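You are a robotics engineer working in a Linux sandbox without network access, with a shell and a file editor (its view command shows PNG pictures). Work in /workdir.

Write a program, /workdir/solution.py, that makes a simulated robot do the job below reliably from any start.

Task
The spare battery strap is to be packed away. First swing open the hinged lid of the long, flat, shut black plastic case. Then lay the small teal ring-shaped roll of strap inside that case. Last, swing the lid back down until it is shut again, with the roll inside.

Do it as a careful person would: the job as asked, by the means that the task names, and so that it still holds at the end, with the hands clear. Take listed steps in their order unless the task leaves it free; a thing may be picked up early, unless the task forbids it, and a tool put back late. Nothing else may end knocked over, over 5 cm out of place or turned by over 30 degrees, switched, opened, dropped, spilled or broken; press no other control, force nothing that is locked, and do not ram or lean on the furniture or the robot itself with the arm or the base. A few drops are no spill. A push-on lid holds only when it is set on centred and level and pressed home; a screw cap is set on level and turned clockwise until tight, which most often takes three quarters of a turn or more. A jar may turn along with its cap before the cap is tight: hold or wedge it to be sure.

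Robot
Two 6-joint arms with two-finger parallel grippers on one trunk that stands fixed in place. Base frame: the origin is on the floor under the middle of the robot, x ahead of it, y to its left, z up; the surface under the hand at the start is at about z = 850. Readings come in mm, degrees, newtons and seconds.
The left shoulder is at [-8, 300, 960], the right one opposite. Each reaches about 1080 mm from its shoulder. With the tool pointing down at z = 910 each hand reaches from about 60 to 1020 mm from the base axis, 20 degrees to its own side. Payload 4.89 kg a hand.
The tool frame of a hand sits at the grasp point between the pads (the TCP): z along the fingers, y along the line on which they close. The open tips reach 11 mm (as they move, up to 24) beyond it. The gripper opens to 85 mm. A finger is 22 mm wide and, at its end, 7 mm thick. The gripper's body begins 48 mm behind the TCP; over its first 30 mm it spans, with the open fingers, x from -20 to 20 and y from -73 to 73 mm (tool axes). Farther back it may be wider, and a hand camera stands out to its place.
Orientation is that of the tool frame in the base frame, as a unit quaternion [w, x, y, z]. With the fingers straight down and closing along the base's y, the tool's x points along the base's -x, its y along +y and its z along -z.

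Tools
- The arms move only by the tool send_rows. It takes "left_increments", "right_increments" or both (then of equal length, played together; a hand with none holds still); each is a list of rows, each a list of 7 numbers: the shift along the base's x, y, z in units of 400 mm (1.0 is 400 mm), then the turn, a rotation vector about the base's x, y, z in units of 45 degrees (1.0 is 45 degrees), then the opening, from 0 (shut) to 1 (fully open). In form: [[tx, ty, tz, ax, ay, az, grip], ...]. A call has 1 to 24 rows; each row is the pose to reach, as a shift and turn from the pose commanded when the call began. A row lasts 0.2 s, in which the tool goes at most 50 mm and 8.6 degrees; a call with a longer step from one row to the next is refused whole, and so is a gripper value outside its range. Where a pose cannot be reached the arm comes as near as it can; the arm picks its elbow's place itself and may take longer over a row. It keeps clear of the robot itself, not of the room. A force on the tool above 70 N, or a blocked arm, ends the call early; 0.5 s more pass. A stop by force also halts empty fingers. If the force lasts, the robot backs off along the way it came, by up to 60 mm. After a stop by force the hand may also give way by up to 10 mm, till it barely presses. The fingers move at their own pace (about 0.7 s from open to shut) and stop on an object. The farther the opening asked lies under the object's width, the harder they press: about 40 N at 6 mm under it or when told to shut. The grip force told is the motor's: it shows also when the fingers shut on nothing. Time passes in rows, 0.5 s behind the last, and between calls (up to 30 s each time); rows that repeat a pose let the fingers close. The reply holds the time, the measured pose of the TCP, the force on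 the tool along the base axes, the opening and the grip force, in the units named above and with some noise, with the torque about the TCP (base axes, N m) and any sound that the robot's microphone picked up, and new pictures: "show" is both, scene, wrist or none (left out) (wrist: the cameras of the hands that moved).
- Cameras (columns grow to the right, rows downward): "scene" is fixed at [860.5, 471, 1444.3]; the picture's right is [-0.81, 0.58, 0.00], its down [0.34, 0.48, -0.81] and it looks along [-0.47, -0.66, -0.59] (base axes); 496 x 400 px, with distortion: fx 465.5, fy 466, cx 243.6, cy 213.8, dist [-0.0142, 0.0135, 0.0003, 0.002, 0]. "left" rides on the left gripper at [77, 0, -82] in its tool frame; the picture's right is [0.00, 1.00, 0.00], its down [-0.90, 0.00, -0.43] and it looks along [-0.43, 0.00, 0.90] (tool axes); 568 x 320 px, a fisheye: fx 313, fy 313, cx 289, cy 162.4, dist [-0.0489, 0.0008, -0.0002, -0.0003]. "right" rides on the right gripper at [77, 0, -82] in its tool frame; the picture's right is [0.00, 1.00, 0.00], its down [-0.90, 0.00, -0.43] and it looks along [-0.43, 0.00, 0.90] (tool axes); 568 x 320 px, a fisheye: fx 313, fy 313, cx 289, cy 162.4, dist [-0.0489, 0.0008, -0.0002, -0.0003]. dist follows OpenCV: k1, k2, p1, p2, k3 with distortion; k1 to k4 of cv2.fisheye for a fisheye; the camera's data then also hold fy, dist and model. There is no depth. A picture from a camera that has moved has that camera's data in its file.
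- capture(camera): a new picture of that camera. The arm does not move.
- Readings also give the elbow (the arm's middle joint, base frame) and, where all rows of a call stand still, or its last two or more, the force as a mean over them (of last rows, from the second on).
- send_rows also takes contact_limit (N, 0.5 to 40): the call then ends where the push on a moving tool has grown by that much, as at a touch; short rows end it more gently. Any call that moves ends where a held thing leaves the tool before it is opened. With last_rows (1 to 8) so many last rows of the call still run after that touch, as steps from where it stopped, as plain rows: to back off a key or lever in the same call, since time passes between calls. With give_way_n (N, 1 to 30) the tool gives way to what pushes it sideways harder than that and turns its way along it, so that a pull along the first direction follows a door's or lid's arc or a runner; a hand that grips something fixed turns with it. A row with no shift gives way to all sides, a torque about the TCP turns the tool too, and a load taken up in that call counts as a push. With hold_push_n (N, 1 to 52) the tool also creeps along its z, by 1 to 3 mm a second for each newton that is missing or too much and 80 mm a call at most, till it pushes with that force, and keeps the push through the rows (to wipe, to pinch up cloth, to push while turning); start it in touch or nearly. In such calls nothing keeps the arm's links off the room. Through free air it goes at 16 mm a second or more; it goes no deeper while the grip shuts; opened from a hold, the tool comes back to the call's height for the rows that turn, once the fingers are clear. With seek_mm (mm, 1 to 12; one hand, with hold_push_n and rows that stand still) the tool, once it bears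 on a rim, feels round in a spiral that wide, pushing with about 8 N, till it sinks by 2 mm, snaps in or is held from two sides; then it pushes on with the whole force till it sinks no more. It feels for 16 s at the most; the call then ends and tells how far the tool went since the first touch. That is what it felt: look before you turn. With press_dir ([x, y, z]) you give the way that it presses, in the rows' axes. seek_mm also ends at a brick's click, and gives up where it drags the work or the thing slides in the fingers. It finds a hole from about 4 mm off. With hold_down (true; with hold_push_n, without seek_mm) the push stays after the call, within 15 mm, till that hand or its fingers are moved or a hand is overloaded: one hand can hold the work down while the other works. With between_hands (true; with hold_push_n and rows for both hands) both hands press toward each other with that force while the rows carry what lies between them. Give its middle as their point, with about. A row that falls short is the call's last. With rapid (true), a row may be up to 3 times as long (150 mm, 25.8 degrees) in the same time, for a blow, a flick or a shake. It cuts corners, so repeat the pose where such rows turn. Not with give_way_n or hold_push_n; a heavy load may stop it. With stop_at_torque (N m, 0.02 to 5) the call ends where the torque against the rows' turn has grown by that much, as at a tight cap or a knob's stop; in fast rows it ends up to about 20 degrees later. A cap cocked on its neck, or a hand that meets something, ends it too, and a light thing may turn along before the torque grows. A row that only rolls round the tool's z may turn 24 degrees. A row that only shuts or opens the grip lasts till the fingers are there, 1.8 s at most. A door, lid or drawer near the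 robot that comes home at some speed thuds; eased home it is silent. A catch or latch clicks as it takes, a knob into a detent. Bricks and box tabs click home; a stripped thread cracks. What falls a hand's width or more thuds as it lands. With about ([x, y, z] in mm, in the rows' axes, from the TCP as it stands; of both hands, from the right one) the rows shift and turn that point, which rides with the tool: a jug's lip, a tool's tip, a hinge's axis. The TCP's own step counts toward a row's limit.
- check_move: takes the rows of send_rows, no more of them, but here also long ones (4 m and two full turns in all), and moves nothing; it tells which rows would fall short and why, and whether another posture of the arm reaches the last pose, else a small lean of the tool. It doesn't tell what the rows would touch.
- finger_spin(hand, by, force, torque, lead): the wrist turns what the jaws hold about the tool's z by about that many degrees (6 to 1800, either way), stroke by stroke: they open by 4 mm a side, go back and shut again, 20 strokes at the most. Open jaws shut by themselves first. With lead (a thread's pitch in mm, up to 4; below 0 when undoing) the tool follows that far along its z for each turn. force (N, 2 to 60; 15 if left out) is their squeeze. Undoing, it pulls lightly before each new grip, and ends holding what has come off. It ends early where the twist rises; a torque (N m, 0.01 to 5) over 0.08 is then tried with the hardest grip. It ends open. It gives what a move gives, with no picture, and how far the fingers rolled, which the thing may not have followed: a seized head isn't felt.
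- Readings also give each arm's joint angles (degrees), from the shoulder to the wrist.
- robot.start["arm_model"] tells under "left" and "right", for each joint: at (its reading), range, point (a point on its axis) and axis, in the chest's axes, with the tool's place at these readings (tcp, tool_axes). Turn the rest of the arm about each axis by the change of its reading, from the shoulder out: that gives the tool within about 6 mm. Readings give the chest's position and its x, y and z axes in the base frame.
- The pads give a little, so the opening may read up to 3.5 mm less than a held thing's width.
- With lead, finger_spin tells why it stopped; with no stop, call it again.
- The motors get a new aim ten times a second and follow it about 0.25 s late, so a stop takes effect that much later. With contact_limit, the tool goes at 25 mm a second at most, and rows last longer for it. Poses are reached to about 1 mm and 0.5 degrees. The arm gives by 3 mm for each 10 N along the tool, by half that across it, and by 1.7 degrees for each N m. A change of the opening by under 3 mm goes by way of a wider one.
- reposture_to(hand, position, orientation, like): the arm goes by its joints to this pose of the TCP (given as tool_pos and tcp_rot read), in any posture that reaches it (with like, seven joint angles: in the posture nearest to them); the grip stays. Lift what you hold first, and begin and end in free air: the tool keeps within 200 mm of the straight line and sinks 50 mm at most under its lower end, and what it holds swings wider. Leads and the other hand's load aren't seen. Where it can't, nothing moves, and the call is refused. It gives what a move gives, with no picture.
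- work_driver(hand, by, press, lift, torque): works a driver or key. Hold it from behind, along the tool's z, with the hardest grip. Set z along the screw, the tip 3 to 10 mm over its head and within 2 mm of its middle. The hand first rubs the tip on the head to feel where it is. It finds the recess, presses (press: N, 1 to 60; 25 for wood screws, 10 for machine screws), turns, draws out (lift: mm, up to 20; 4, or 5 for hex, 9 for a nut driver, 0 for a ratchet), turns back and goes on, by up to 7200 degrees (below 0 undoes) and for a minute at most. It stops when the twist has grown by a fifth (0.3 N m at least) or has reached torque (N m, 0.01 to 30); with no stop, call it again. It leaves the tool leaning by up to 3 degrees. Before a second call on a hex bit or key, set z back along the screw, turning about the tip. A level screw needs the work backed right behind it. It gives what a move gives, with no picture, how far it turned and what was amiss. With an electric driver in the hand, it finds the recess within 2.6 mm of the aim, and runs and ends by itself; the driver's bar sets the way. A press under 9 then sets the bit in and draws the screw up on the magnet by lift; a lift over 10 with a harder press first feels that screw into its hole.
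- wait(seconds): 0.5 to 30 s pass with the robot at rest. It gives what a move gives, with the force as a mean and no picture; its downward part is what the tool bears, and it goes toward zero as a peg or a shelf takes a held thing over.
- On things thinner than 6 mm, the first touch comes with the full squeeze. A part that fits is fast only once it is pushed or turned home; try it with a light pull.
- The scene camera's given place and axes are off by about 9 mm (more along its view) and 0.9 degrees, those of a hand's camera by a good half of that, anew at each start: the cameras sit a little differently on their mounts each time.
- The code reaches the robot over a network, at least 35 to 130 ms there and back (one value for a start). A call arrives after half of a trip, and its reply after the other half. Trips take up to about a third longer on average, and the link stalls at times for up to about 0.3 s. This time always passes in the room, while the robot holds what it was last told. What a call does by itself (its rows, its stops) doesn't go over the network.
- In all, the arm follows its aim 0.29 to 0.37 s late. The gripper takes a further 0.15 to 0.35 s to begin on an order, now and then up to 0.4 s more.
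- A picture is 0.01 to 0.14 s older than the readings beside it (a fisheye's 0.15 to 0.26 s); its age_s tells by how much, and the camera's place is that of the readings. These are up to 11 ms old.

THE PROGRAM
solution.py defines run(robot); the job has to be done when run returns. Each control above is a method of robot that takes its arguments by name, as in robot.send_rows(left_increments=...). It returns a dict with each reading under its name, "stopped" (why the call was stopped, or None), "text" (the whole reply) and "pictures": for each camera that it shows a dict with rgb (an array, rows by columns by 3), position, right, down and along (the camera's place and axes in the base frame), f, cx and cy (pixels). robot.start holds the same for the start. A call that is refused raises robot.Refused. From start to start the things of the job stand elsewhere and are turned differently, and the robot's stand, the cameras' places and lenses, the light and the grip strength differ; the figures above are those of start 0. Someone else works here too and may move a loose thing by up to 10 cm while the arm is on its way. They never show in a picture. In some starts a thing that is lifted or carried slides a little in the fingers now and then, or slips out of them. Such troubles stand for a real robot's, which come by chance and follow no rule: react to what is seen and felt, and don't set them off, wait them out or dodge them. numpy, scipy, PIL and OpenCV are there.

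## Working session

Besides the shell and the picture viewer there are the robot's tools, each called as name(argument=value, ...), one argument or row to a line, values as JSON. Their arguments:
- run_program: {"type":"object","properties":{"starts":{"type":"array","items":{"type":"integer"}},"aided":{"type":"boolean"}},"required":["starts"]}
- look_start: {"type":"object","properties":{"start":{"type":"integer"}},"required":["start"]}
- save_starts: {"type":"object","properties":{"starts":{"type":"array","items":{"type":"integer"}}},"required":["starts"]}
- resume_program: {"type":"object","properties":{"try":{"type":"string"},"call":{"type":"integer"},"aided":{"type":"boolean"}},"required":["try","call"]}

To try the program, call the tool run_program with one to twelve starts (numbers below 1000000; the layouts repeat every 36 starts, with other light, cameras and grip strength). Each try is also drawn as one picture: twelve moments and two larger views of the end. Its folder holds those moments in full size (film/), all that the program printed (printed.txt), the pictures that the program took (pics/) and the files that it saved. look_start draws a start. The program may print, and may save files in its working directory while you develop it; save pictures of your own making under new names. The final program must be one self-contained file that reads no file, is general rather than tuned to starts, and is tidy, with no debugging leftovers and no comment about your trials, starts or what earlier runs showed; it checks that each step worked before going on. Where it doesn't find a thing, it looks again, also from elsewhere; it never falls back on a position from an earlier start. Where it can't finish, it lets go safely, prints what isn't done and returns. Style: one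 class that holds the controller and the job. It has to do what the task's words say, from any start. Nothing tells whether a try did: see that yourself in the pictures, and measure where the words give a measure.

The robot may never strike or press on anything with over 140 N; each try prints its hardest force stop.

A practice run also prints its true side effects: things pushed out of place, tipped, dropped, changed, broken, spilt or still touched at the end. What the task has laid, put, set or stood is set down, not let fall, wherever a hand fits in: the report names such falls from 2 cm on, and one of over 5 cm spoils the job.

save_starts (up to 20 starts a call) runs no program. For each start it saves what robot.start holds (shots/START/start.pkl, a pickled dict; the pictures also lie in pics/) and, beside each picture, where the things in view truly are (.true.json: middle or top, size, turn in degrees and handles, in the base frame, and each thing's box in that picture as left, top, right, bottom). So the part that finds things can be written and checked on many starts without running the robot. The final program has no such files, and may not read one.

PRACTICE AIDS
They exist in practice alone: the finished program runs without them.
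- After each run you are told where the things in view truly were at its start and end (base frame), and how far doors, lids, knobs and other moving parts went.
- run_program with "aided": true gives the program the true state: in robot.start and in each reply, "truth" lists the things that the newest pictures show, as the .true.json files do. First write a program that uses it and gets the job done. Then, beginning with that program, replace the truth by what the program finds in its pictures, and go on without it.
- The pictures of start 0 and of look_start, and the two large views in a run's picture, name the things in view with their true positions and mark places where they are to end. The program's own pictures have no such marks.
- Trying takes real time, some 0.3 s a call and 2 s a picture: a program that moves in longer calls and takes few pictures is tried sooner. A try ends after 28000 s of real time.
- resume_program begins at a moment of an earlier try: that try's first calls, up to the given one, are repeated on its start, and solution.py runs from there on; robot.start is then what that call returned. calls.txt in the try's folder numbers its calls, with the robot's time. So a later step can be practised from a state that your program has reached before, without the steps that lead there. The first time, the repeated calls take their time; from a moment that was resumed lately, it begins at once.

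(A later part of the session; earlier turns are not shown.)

View /workdir/dev/m_scene.png

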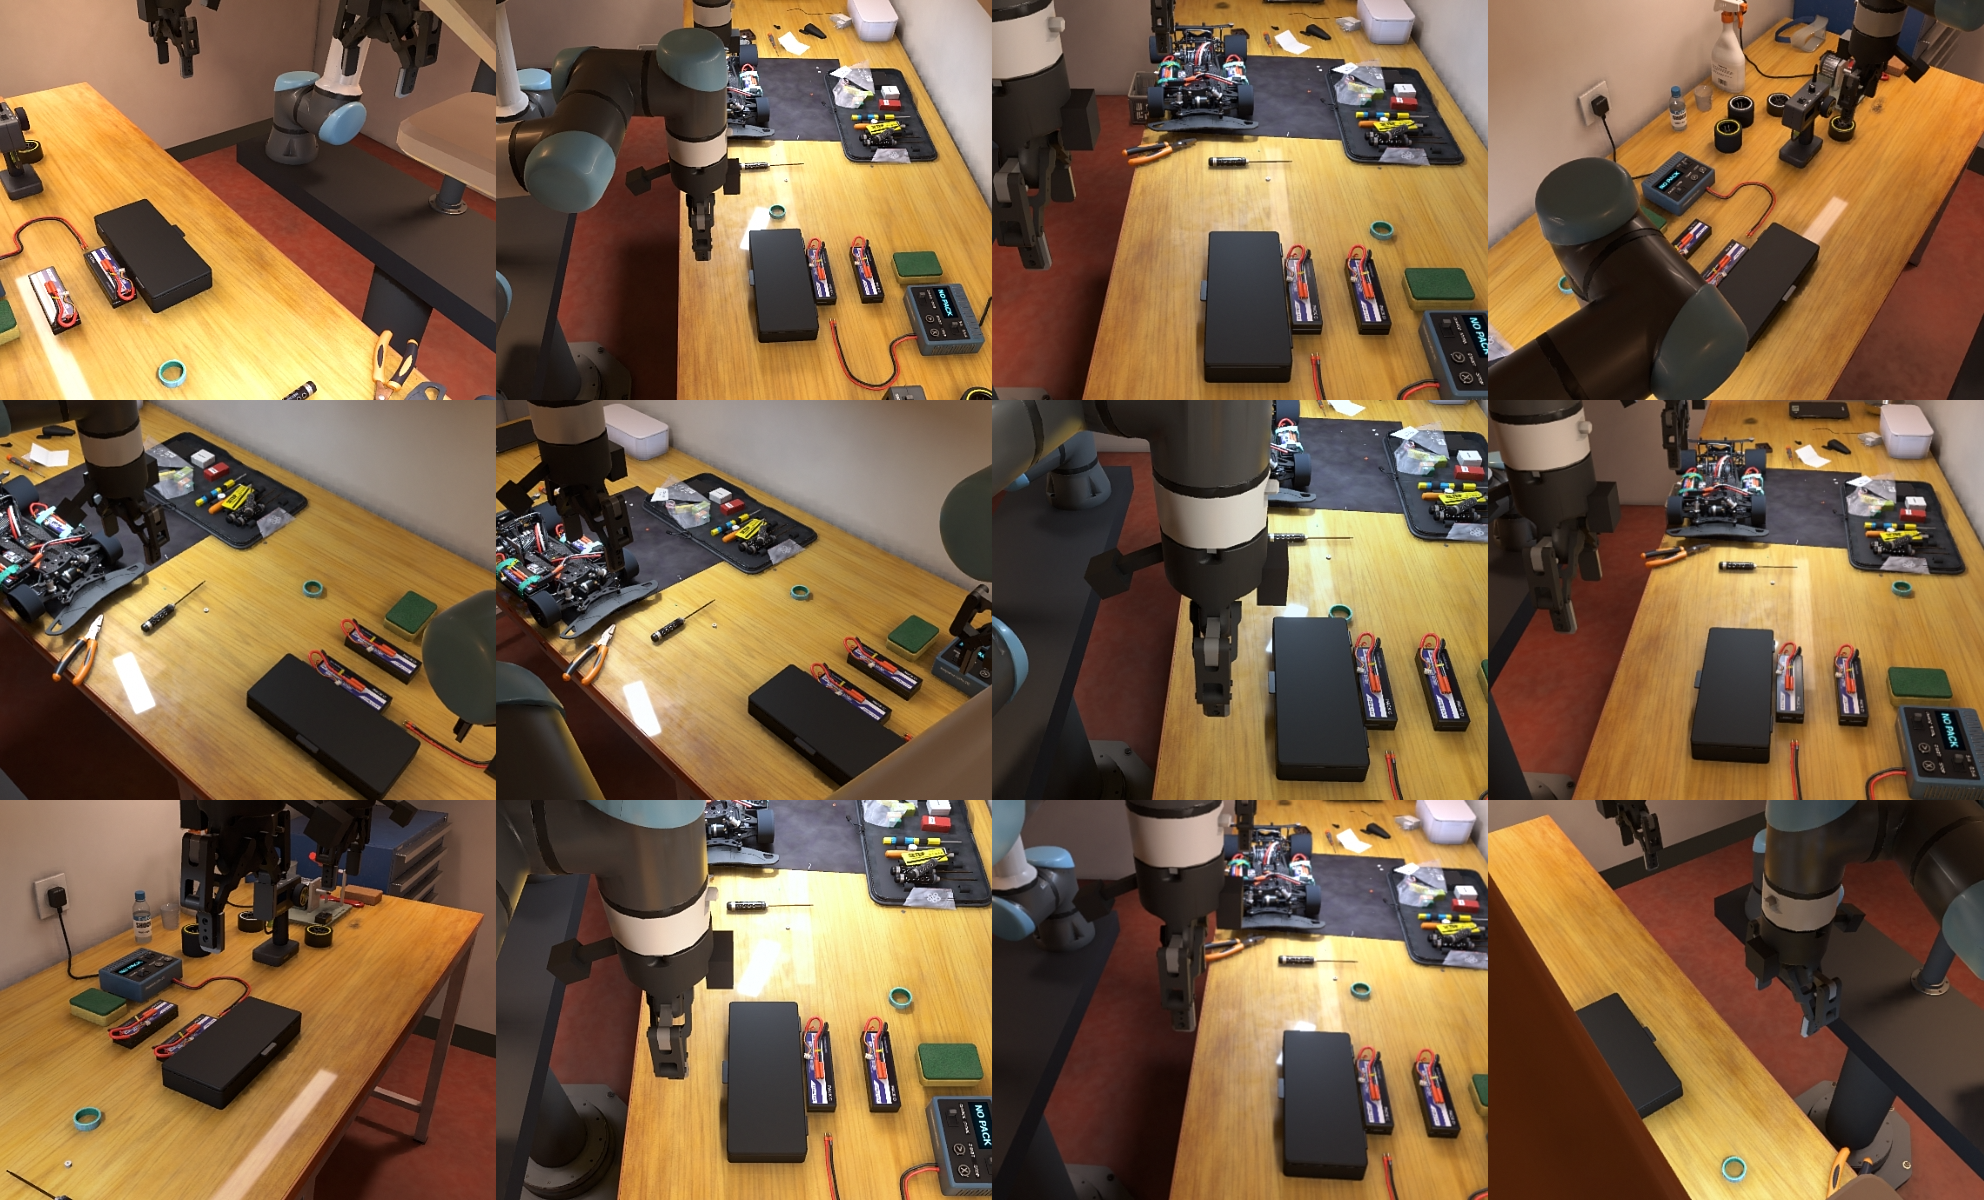

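View /workdir/dev/m_right.png

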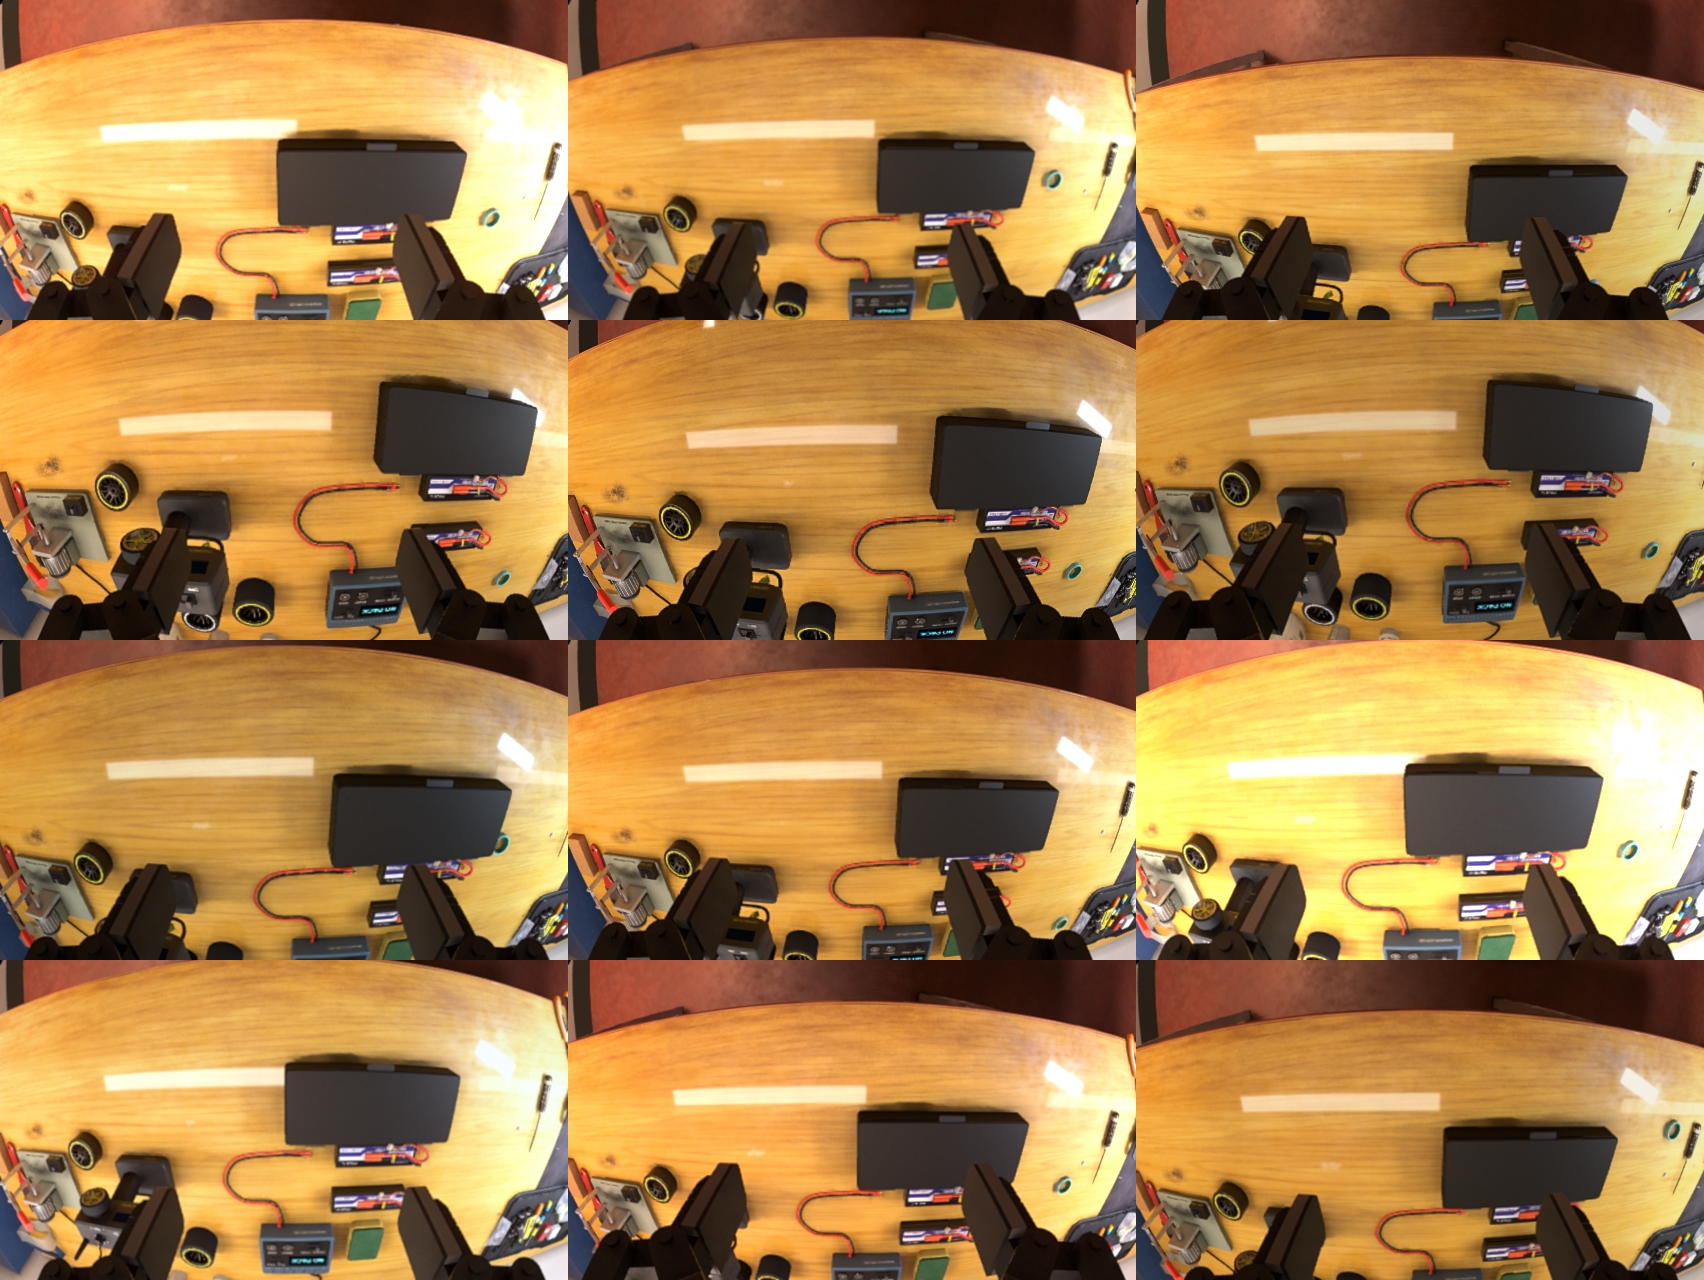

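View /workdir/dev/m_left.png

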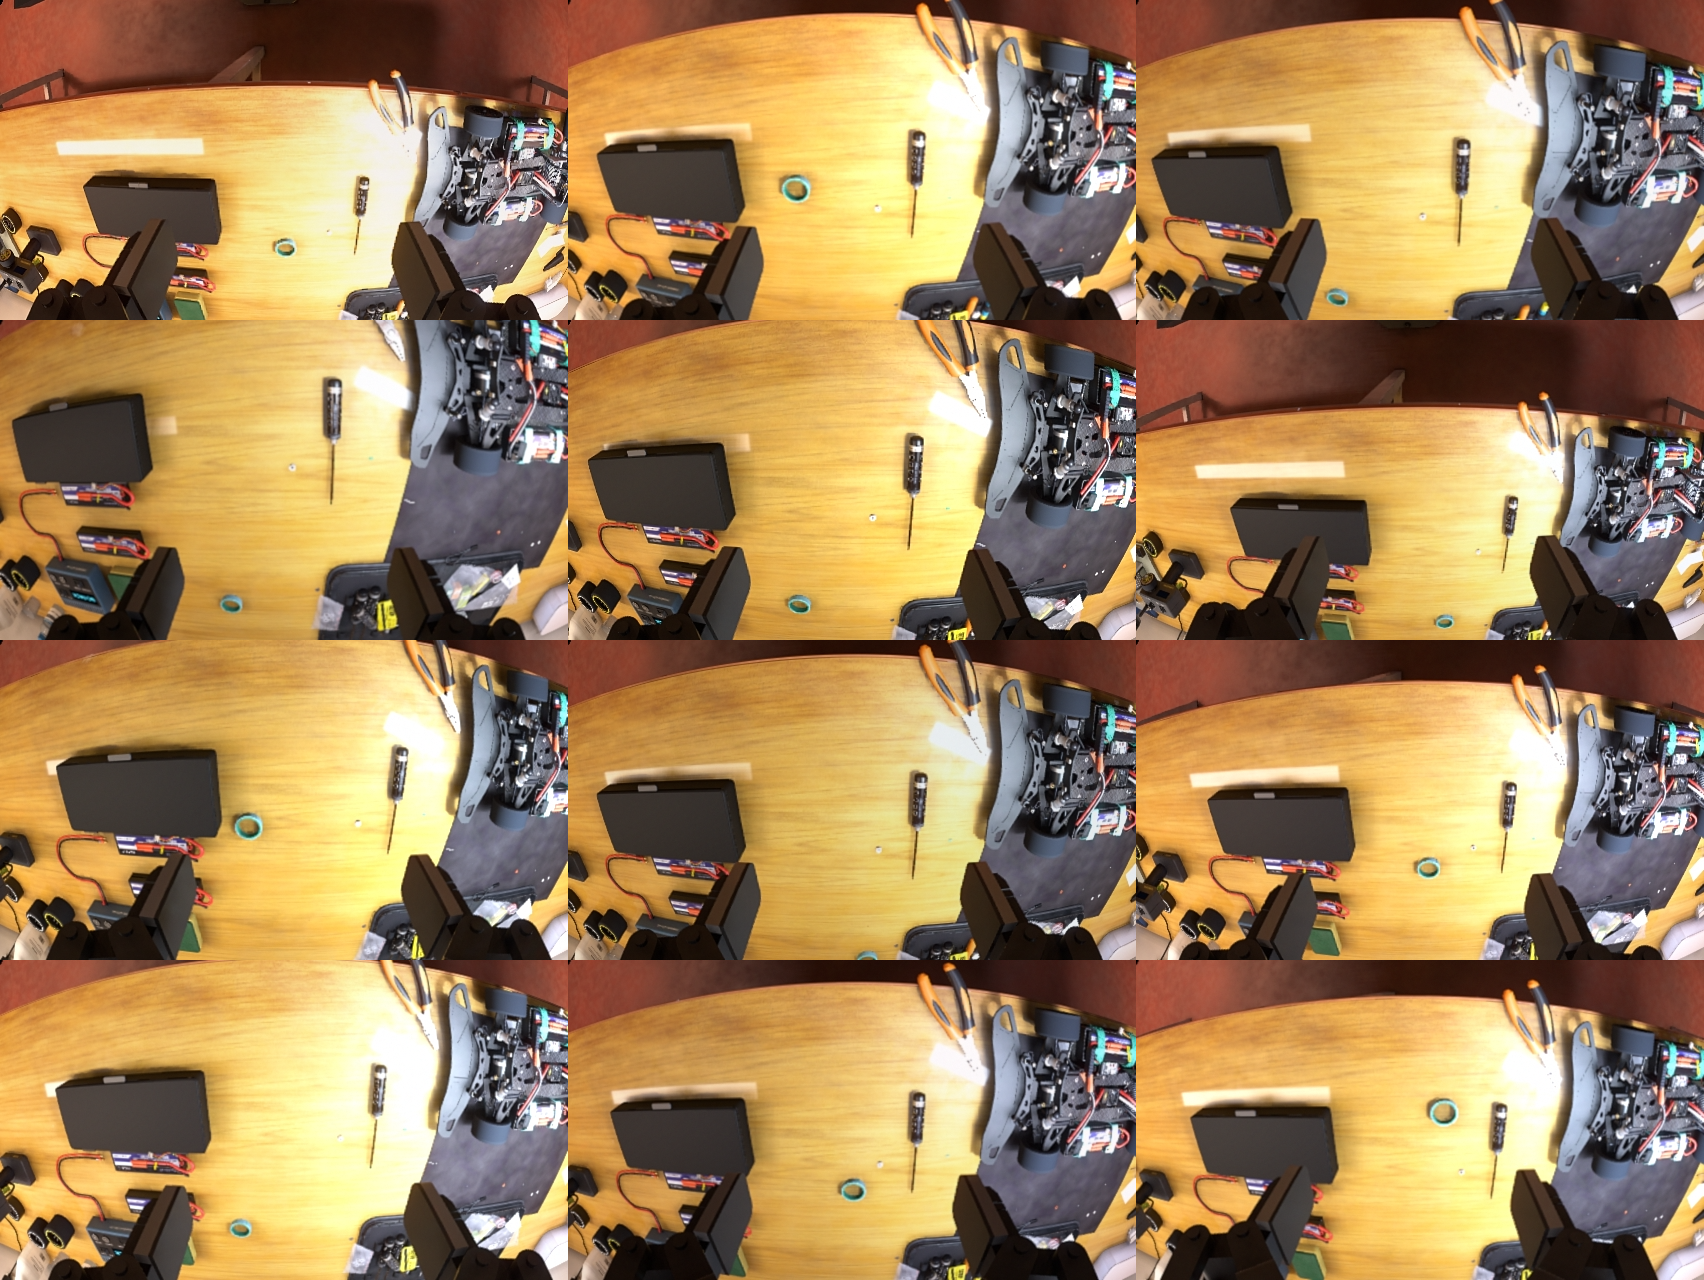

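```bash
cd /workdir; cat > dev/base.py <<'E'
import numpy as np, cv2, pickle
from scipy.spatial.transform import Rotation as Rot
DOWN = np.diag([-1.0, 1.0, -1.0])
def rot(axis, deg): return Rot.from_rotvec(np.radians(deg)*np.asarray(axis,float)).as_matrix()
class B:
    def __init__(s, robot):
        s.r=robot; s.last=robot.start; s.cmd={}; s.grip={'left':1.0,'right':1.0}; s.n=0
        for h in ('left','right'): s.cmd[h]=s.pose(h)
    def pose(s,h):
        w,x,y,z=s.last[h+'_tcp_rot']
        return np.array(s.last[h+'_tool_pos'],float), Rot.from_quat([x,y,z,w]).as_matrix()
    def rows(s,h,poses,grip):
        p0,R0=s.cmd[h]
        return [[*((p-p0)/400).tolist(), *(np.degrees(Rot.from_matrix(R@R0.T).as_rotvec())/45).tolist(), float(grip)] for p,R in poses]
    def play(s,h,poses,grip=None,**kw):
        if grip is not None: s.grip[h]=grip
        for i in range(0,len(poses),24):
            part=poses[i:i+24]
            s.last=s.r.send_rows(**{h+'_increments':s.rows(h,part,s.grip[h])},**kw)
            if s.last['stopped']:
                print('STOP',s.last['stopped']); s.cmd[h]=s.pose(h); return False
            s.cmd[h]=part[-1]
        return True
    def line(s,h,p,R=None,step=45,turn=8):
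        p0,R0=s.cmd[h]; p=np.asarray(p,float); R=R0 if R is None else R
        rv=Rot.from_matrix(R@R0.T).as_rotvec()
        n=int(max(1,np.ceil(np.linalg.norm(p-p0)/step),np.ceil(np.degrees(np.linalg.norm(rv))/turn)))
        return [(p0+(p-p0)*k/n, Rot.from_rotvec(rv*k/n).as_matrix()@R0) for k in range(1,n+1)]
    def move(s,h,p,R=None,grip=None,step=45,hold=0,**kw):
        L=s.line(h,p,R,step)
        return s.play(h,L+[L[-1]]*hold,grip,**kw)
    def say(s,h,tag=''):
        l=s.last; p,R=s.pose(h)
        print(tag,'t',l['clock'],'pos',p,'err',np.round(p-s.cmd[h][0],1),'aerr',np.round(np.degrees(Rot.from_matrix(R@s.cmd[h][1].T).as_rotvec()),1),'F',l[h+'_wrist_force'],'T',l[h+'_wrist_torque'],'w',l[h+'_grip_width'],'gf',l[h+'_grasp_force'],[(k,v) for k,v in l.items() if 'sound' in k or 'heard' in k])
    def snap(s,c,tag=''):
        r=s.r.capture(camera=c); s.n+=1
        pickle.dump({k:v for k,v in r.items()},open(f'snap_{s.n:02d}_{c}_{tag}.pkl','wb'))
        for t in r.get('truth',[]):
            if t['name'] in('battery case lid','battery case','hook and loop roll') and 'top' not in t: print('   ',{k:t[k] for k in t if k in('name','centre','now','yaw','tilt','handles','pivot')})
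        return r
    def true(s,name,r=None):
        for t in (r or s.r.start)['truth']:
            if t['name']==name and 'top' not in t: return t
E
cat dev/base.py > solution.py; cat >> solution.py <<'E'
def run(robot):
    b=B(robot)
    print(type(robot.start['truth']), [x for x in dir(robot) if not x.startswith('_')])
    lid=b.true('battery case lid'); H=np.array(lid['handles'][0])
    h='right'
    b.move(h,H+[40,0,170],DOWN,hold=1); b.say(h); print(b.last['text']); print(b.last.keys())
    r=b.snap(h,'top'); print(r.keys(), r['text'])
    b.move(h,H+[20,0,50],DOWN,hold=1); b.say(h); b.snap(h,'near')
    R=rot([0,1,0],-45)@DOWN
    b.move(h,H+[-40,0,40],R,hold=1); b.say(h); b.snap(h,'front'); b.snap('scene')
    b.move(h,H+[-30,0,15],R,hold=1,grip=0.6); b.say(h); b.snap(h,'front2'); b.snap('scene')
    R=rot([0,0,1],-90)@rot([0,1,0],-45)@DOWN
    b.move('left',H+[-10,230,150],R,hold=1); b.say('left')
    b.move('left',H+[-10,190,30],R,hold=1); b.say('left'); b.snap('left','side'); b.snap('scene')
E
```

```text
(no output)
```

run_program(
  starts=[2],
  aided=true,
)

```text
start 2: the program ran to its end; ended at 13 s after 14 calls; force stops 0; side effects: none; picture: runs/003_start2/film.png
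truly, at the start (base frame, mm): battery case lid middle [668.0, -175.0, 888.0], turned to -0.0 degrees (shut 0.0, open 92.0); hook and loop roll middle [917.0, 2.0, 856.0], turned -126.0 degrees; battery case top [669.0, -175.0, 854.0], turned -90.0 degrees; body clip middle [531.0, 354.0, 914.0], turned -65.0 degrees; pliers handle middle [489.0, 242.0, 858.0], turned to 0.0 degrees (shut 0.0, open 32.0); right body post middle [536.0, 355.0, 909.0], turned to -0.0 degrees (shut -90.0, open 90.0); hex driver middle [689.0, 217.0, 859.0], turned 1.0 degrees; pliers middle [496.0, 273.0, 857.0], turned -153.0 degrees; left body post middle [626.0, 359.0, 909.0], turned to -0.0 degrees (shut -90.0, open 90.0); body clip middle [624.0, 363.0, 914.0], turned -144.0 degrees; front wheel middle [478.0, 403.0, 896.0], turned -86.0 degrees; left steering knuckle middle [675.0, 415.0, 896.0], turned to 0.0 degrees (shut -14.0, open 14.0); front wheel middle [681.0, 415.0, 896.0], turned 94.0 degrees; transmitter power switch middle [807.0, -533.0, 1042.0], slid to 0.0 (shut 0.0, open 8.0); black battery lead middle [500.0, 479.0, 909.0]; red battery lead middle [494.0, 479.0, 908.0]
truly, at the end (base frame, mm): battery case lid middle [668.0, -175.0, 888.0], turned to -0.0 degrees (shut 0.0, open 92.0); hook and loop roll middle [917.0, 2.0, 856.0], turned -126.0 degrees; battery case top [669.0, -175.0, 854.0], turned -90.0 degrees; battery case middle [669.0, -175.0, 867.0], turned -90.0 degrees; pack C connector middle [756.0, -161.0, 879.0], turned to -0.0 degrees (shut 0.0, open 40.0); battery pack middle [756.0, -147.0, 869.0], turned -90.0 degrees; nylon spacer middle [723.0, 164.0, 852.0], turned -86.0 degrees; hex driver middle [689.0, 217.0, 859.0], turned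 1.0 degrees; charging lead plug middle [765.0, -273.0, 853.0], turned 0.0 degrees; pliers handle middle [489.0, 242.0, 858.0], turned to 0.0 degrees (shut 0.0, open 32.0); pack D connector middle [856.0, -161.0, 879.0], turned to -0.0 degrees (shut 0.0, open 40.0); pliers middle [496.0, 273.0, 857.0], turned -153.0 degrees; battery pack middle [856.0, -147.0, 869.0], turned -90.0 degrees; black charging lead middle [826.0, -359.0, 854.0]; red charging lead middle [823.0, -365.0, 853.0]; charger mode switch middle [944.0, -251.0, 904.0], slid to 0.0 (shut 0.0, open 14.0)
truly, parts that move: battery case lid turns from 0 (shut) to 92 (open) degrees: -0 at the start, -0 to -0 on the way, -0 at the end; pliers handle turns from 0 (shut) to 32 (open) degrees: 0 at the start, 0 to 0 on the way, 0 at the end; right body post turns from -90 (shut) to 90 (open) degrees: -0 at the start, -0 to -0 on the way, -0 at the end; left body post turns from -90 (shut) to 90 (open) degrees: -0 at the start, -0 to -0 on the way, -0 at the end; left steering knuckle turns from -14 (shut) to 14 (open) degrees: 0 at the start, 0 to 0 on the way, 0 at the end; transmitter power switch slides from 0 (shut) to 8 (open) mm: 0 at the start, 0 to 0 on the way, 0 at the end; pack C connector turns from 0 (shut) to 40 (open) degrees: -0 at the start, -0 to -0 on the way, -0 at the end; pack D connector turns from 0 (shut) to 40 (open) degrees: -0 at the start, -0 to -0 on the way, -0 at the end
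4.4 -175.9  926.9] err [ 0.4 -0.9 -0.1] aerr [0.1 0.2 0.1] F [0.5, -0.4, 0.1] T [0.0, -0.02, 0.01] w 85.3 gf 0.0 []
    {'name': 'battery case lid', 'centre': [668.0, -175.0, 888.0], 'handles': [[604.0, -175.0, 887.0]], 'pivot': [728.0, -175.0, 887.0], 'now': -0.0}
    {'name': 'hook and loop roll', 'centre': [917.0, 2.0, 856.0], 'yaw': -126.0, 'tilt': 0}
    {'name': 'battery case', 'centre': [669.0, -175.0, 867.0], 'yaw': -90.0, 'tilt': 0}
    {'name': 'battery case lid', 'centre': [668.0, -175.0, 888.0], 'handles': [[604.0, -175.0, 887.0]], 'pivot': [728.0, -175.0, 887.0], 'now': -0.0}
    {'name': 'hook and loop roll', 'centre': [917.0, 2.0, 856.0], 'yaw': -126.0, 'tilt': 0}
    {'name': 'battery case', 'centre': [669.0, -175.0, 867.0], 'yaw': -90.0, 'tilt': 0}
 t 8.1 pos [ 574.3 -176.9  902.6] err [ 0.3 -1.9  0.6] aerr [-0.1 -0.  -0. ] F [-0.6, -0.5, 0.2] T [0.01, -0.01, 0.03] w 51.3 gf 0.0 []
    {'name': 'battery case lid', 'centre': [668.0, -175.0, 888.0], 'handles': [[604.0, -175.0, 887.0]], 'pivot': [728.0, -175.0, 887.0], 'now': -0.0}
    {'name': 'hook and loop roll', 'centre': [917.0, 2.0, 856.0], 'yaw': -126.0, 'tilt': 0}
    {'name': 'battery case', 'centre': [669.0, -175.0, 867.0], 'yaw': -90.0, 'tilt': 0}
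    {'name': 'battery case lid', 'centre': [668.0, -175.0, 888.0], 'handles': [[604.0, -175.0, 887.0]], 'pivot': [728.0, -175.0, 887.0], 'now': -0.0}
    {'name': 'hook and loop roll', 'centre': [917.0, 2.0, 856.0], 'yaw': -126.0, 'tilt': 0}
    {'name': 'battery case', 'centre': [669.0, -175.0, 867.0], 'yaw': -90.0, 'tilt': 0}
 t 11.8 pos [ 593.9   54.3 1035.9] err [-0.1 -0.7 -1.1] aerr [ 0.  -0.2  0.2] F [0.9, 1.3, 0.0] T [-0.03, -0.02, 0.01] w 85.3 gf 0.1 []
 t 13.3 pos [592.7  16.4 917.2] err [-1.3  1.4  0.2] aerr [ 0.1 -0.2 -0. ] F [0.6, 0.5, -0.2] T [0.0, 0.04, -0.03] w 85.3 gf 0.1 []
    {'name': 'battery case lid', 'centre': [668.0, -175.0, 888.0], 'handles': [[604.0, -175.0, 887.0]], 'pivot': [728.0, -175.0, 887.0], 'now': -0.0}
    {'name': 'hook and loop roll', 'centre': [917.0, 2.0, 856.0], 'yaw': -126.0, 'tilt': 0}
    {'name': 'battery case', 'centre': [669.0, -175.0, 867.0], 'yaw': -90.0, 'tilt': 0}
    {'name': 'battery case lid', 'centre': [668.0, -175.0, 888.0], 'handles': [[604.0, -175.0, 887.0]], 'pivot': [728.0, -175.0, 887.0], 'now': -0.0}
    {'name': 'hook and loop roll', 'centre': [917.0, 2.0, 856.0], 'yaw': -126.0, 'tilt': 0}
    {'name': 'battery case', 'centre': [669.0, -175.0, 867.0], 'yaw': -90.0, 'tilt': 0}
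```

```bash
cd /workdir/runs/003_start2; ls -R; head -c 4000 printed.txt; cat calls.txt
```

```text
.:
calls.txt
film
film.png
pics
printed.txt
snap_01_right_top.pkl
snap_02_right_near.pkl
snap_03_right_front.pkl
snap_04_scene_.pkl
snap_05_right_front2.pkl
snap_06_scene_.pkl
snap_07_left_side.pkl
snap_08_scene_.pkl
solution.py

./film:
00_0s.png
01_6s.png
02_6s.png
03_6s.png
04_6s.png
05_8s.png
06_8s.png
07_13s.png
08_13s.png
09_13s.png
10_13s.png
11_13s.png

./pics:
000_left.json
000_left.png
000_right.json
000_right.png
000_scene.json
000_scene.png
002_right.json
002_right.png
004_right.json
004_right.png
007_right.json
007_right.png
008_scene.json
008_scene.png
010_right.json
010_right.png
011_scene.json
011_scene.png
015_left.json
015_left.png
016_scene.json
016_scene.png
<class 'list'> ['Refused', 'start']
 t 2.3 pos [ 644.  -175.2 1056.8] err [ 0.  -0.2 -0.2] aerr [-0.   0.1 -0. ] F [-0.5, -0.3, 0.5] T [0.03, 0.0, 0.02] w 85.3 gf 0.0 []
clock: 2.3
left_tool_pos: [535.2, 166.6, 1142.0]
left_tcp_rot: [0.0, 0.0, 1.0, 0.0]
left_wrist_force: [0.0, 0.6, -0.1]
left_wrist_torque: [0.0, 0.01, 0.0]
left_grip_width: 85.3
left_grasp_force: 0.1
left_joint angles: [13.7, 4.0, 0.0, 86.0, 90.0, 90.0, 13.6]
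left_elbow: [88.1, 405.9, 1385.1]
right_tool_pos: [644.0, -175.2, 1056.8]
right_tcp_rot: [-0.001, 0.0, 1.0, 0.0]
right_wrist_force: [-0.5, -0.3, 0.5]
right_wrist_torque: [0.03, 0.0, 0.02]
right_grip_width: 85.3
right_grasp_force: 0.0
right_joint angles: [10.5, 18.2, 0.0, 81.2, 99.3, 90.0, 10.5]
right_elbow: [189.2, -389.5, 1365.7]
right joints allow a turn about the tool's z of: [160.0, -180.0]
chest position: [-0.2, -0.0, 960.0]
chest axes: [[1.0, 0.0001, 0.0], [-0.0001, 1.0, 0.0001], [0.0, -0.0001, 1.0]]
dict_keys(['stopped', 'text', 'clock', 'left_tool_pos', 'left_tcp_rot', 'left_wrist_force', 'left_wrist_torque', 'left_grip_width', 'left_grasp_force', 'left_joint angles', 'left_elbow', 'right_tool_pos', 'right_tcp_rot', 'right_wrist_force', 'right_wrist_torque', 'right_grip_width', 'right_grasp_force', 'right_joint angles', 'right_elbow', "right joints allow a turn about the tool's z of", 'chest position', 'chest axes', 'truth', 'pictures'])
    {'name': 'battery case lid', 'centre': [668.0, -175.0, 888.0], 'handles': [[604.0, -175.0, 887.0]], 'pivot': [728.0, -175.0, 887.0], 'now': -0.0}
    {'name': 'hook and loop roll', 'centre': [917.0, 2.0, 856.0], 'yaw': -126.0, 'tilt': 0}
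    {'name': 'battery case', 'centre': [669.0, -175.0, 867.0], 'yaw': -90.0, 'tilt': 0}
dict_keys(['stopped', 'text', 'taken', 'truth', 'pictures']) taken
 t 4.0 pos [ 626.4 -175.6  935.8] err [ 2.4 -0.6 -1.2] aerr [ 0.1  0.2 -0. ] F [0.4, 0.7, 0.8] T [0.03, 0.01, 0.02] w 85.3 gf 0.0 []
    {'name': 'battery case lid', 'centre': [668.0, -175.0, 888.0], 'handles': [[604.0, -175.0, 887.0]], 'pivot': [728.0, -175.0, 887.0], 'now': -0.0}
    {'name': 'hook and loop roll', 'centre': [917.0, 2.0, 856.0], 'yaw': -126.0, 'tilt': 0}
    {'name': 'battery case', 'centre': [669.0, -175.0, 867.0], 'yaw': -90.0, 'tilt': 0}
 t 6.2 pos [ 564.4 -175.9  926.9] err [ 0.4 -0.9 -0.1] aerr [0.1 0.2 0.1] F [0.5, -0.4, 0.1] T [0.0, -0.02, 0.01] w 85.3 gf 0.0 []
    {'name': 'battery case lid', 'centre': [668.0, -175.0, 888.0], 'handles': [[604.0, -175.0, 887.0]], 'pivot': [728.0, -175.0, 887.0], 'now': -0.0}
    {'name': 'hook and loop roll', 'centre': [917.0, 2.0, 856.0], 'yaw': -126.0, 'tilt': 0}
    {'name': 'battery case', 'centre': [669.0, -175.0, 867.0], 'yaw': -90.0, 'tilt': 0}
    {'name': 'battery case lid', 'centre': [668.0, -175.0, 888.0], 'handles': [[604.0, -175.0, 887.0]], 'pivot': [728.0, -175.0, 887.0], 'now': -0.0}
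    {'name': 'hook and loop roll', 'centre': [917.0, 2.0, 856.0], 'yaw': -126.0, 'tilt': 0}
    {'name': 'battery case', 'centre': [669.0, -175.0, 867.0], 'yaw': -90.0, 'tilt': 0}
 t 8.1 pos [ 574.3 -176.9  902.6] err [ 0.3 -1.9  0.6] aerr [-0.1 -0.  -0. ] F [-0.6, -0.5, 0.2] T [0.01, -0.01, 0.03] w 51.3 gf 0.0 []
    {'name': 'battery case lid', 'centre': [668.0, -175.0, 888.0], 'handles': [[604.0, -175.0, 887.0]], 'pivot': [728.0, -175.0, 887.0], 'now': -0.0}
    {'name': 'hook and loop roll', 'centre': [917.0, 2.0, 856.0], 'yaw': -126.0, 'tilt': 0}
    {'name': 'battery case', 'centre': [669.0, -175.0, 867.0], 'yaw': -90.0, 'tilt': 0}
    {'name': 'battery case lid', 'centre': [668.0, -175.0, 888.0], 'handles': [[604.0, -175.0, 887.0]], 'pivot': [728.0, -175.0, 887.0], 'now': -0.0}
    {'name': 'hook and loop roll', 'centre': [917.0, 2.0, 856.0], 'yaw': -126.0, 'tilt': 0}
    {'name': 'battery case', 'centre': [669.0, -175.0, 867.0], 'yaw': -90.0, 'tilt': 0}
 t 11.8 pos [ 593.9   54.3 1035.9] err [-0.1 -0.7 -1.1] aerr [ 0.  -0.2  0.2] F [0.9, 1.3, 0.0] T [-0.03, -0.02, 0.01] w 85.3 gf 0.1 []
 t 13.3 pos [592.7  16.4 9171 2.3 s send_rows
2 2.5 s capture
3 4.0 s send_rows
4 4.0 s capture
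5 6.2 s send_rows
6 6.2 s capture
7 6.3 s capture
8 8.1 s send_rows
9 8.2 s capture
10 8.2 s capture
11 11.8 s send_rows
12 13.3 s send_rows
13 13.4 s capture
14 13.4 s capture
```

View /workdir/runs/003_start2/film.png

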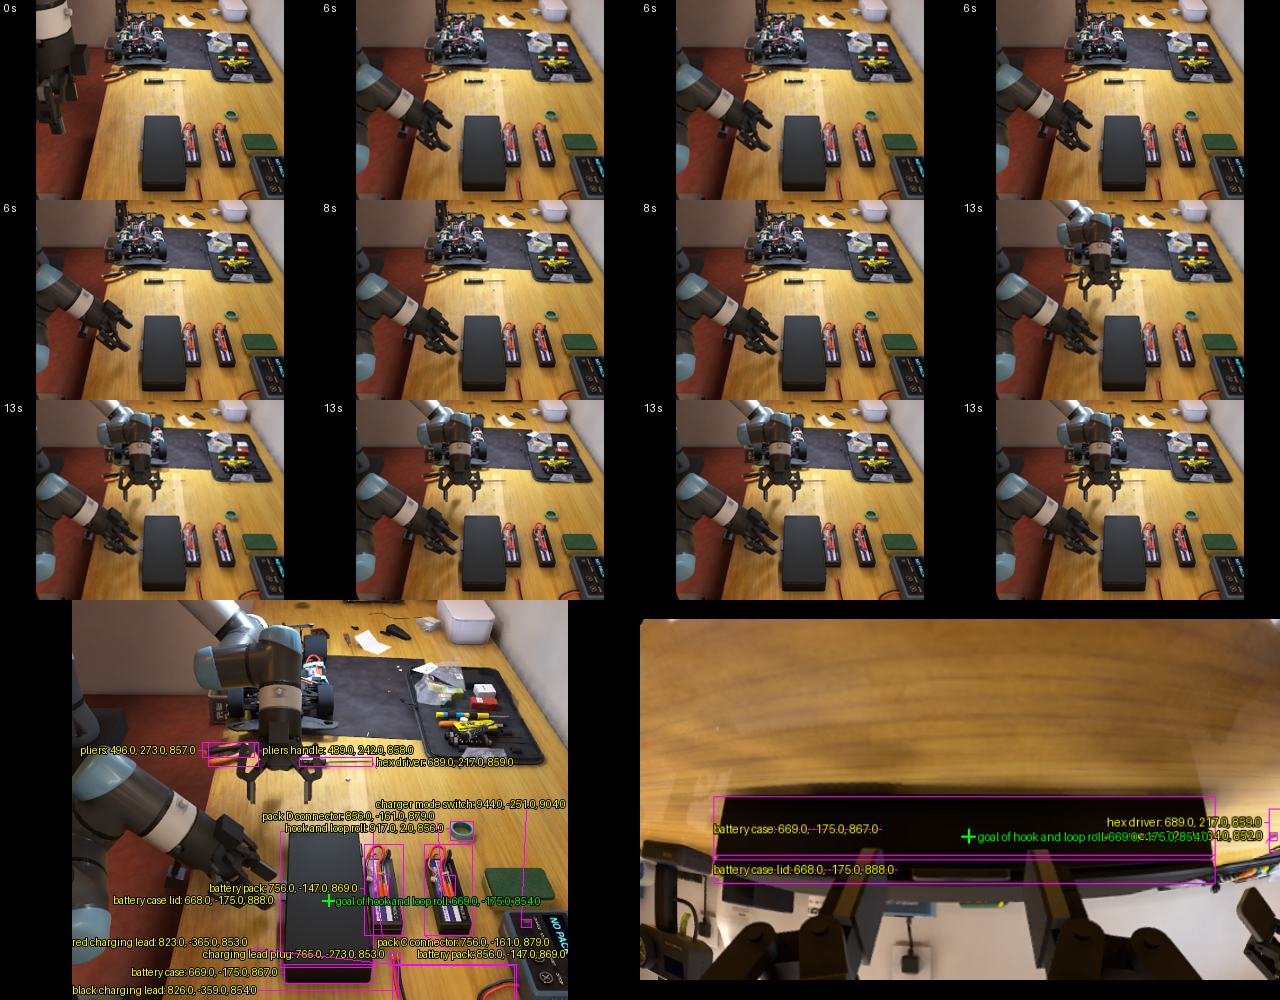

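```bash
cd /workdir; cat > dev/mont.py <<'E'
import sys, cv2, numpy as np
# usage: mont.py out ncols scale gamma files...
out,n,sc,g=sys.argv[1],int(sys.argv[2]),float(sys.argv[3]),float(sys.argv[4])
ims=[cv2.imread(f) for f in sys.argv[5:]]
H=max(i.shape[0] for i in ims);W=max(i.shape[1] for i in ims)
o=[]
for f,i in zip(sys.argv[5:],ims):
    c=np.zeros((H,W,3),np.uint8);c[:i.shape[0],:i.shape[1]]=(255*(i/255.)**g).astype(np.uint8)
    c=cv2.resize(c,None,fx=sc,fy=sc,interpolation=cv2.INTER_CUBIC if sc>1 else cv2.INTER_AREA)
    cv2.putText(c,f.replace('runs/','').replace('pics/','')[-32:],(3,12),0,0.45,(0,255,0),1);o.append(c)
while len(o)%n:o.append(np.zeros_like(o[0]))
cv2.imwrite(out,np.vstack([np.hstack(o[i:i+n]) for i in range(0,len(o),n)]))
E
cd runs/003_start2/pics; python3 /workdir/dev/mont.py /workdir/dev/v.png 2 1.6 0.6 002_right.png 004_right.png 007_right.png 010_right.png 015_left.png 011_scene.png
```

```text
(no output)
```

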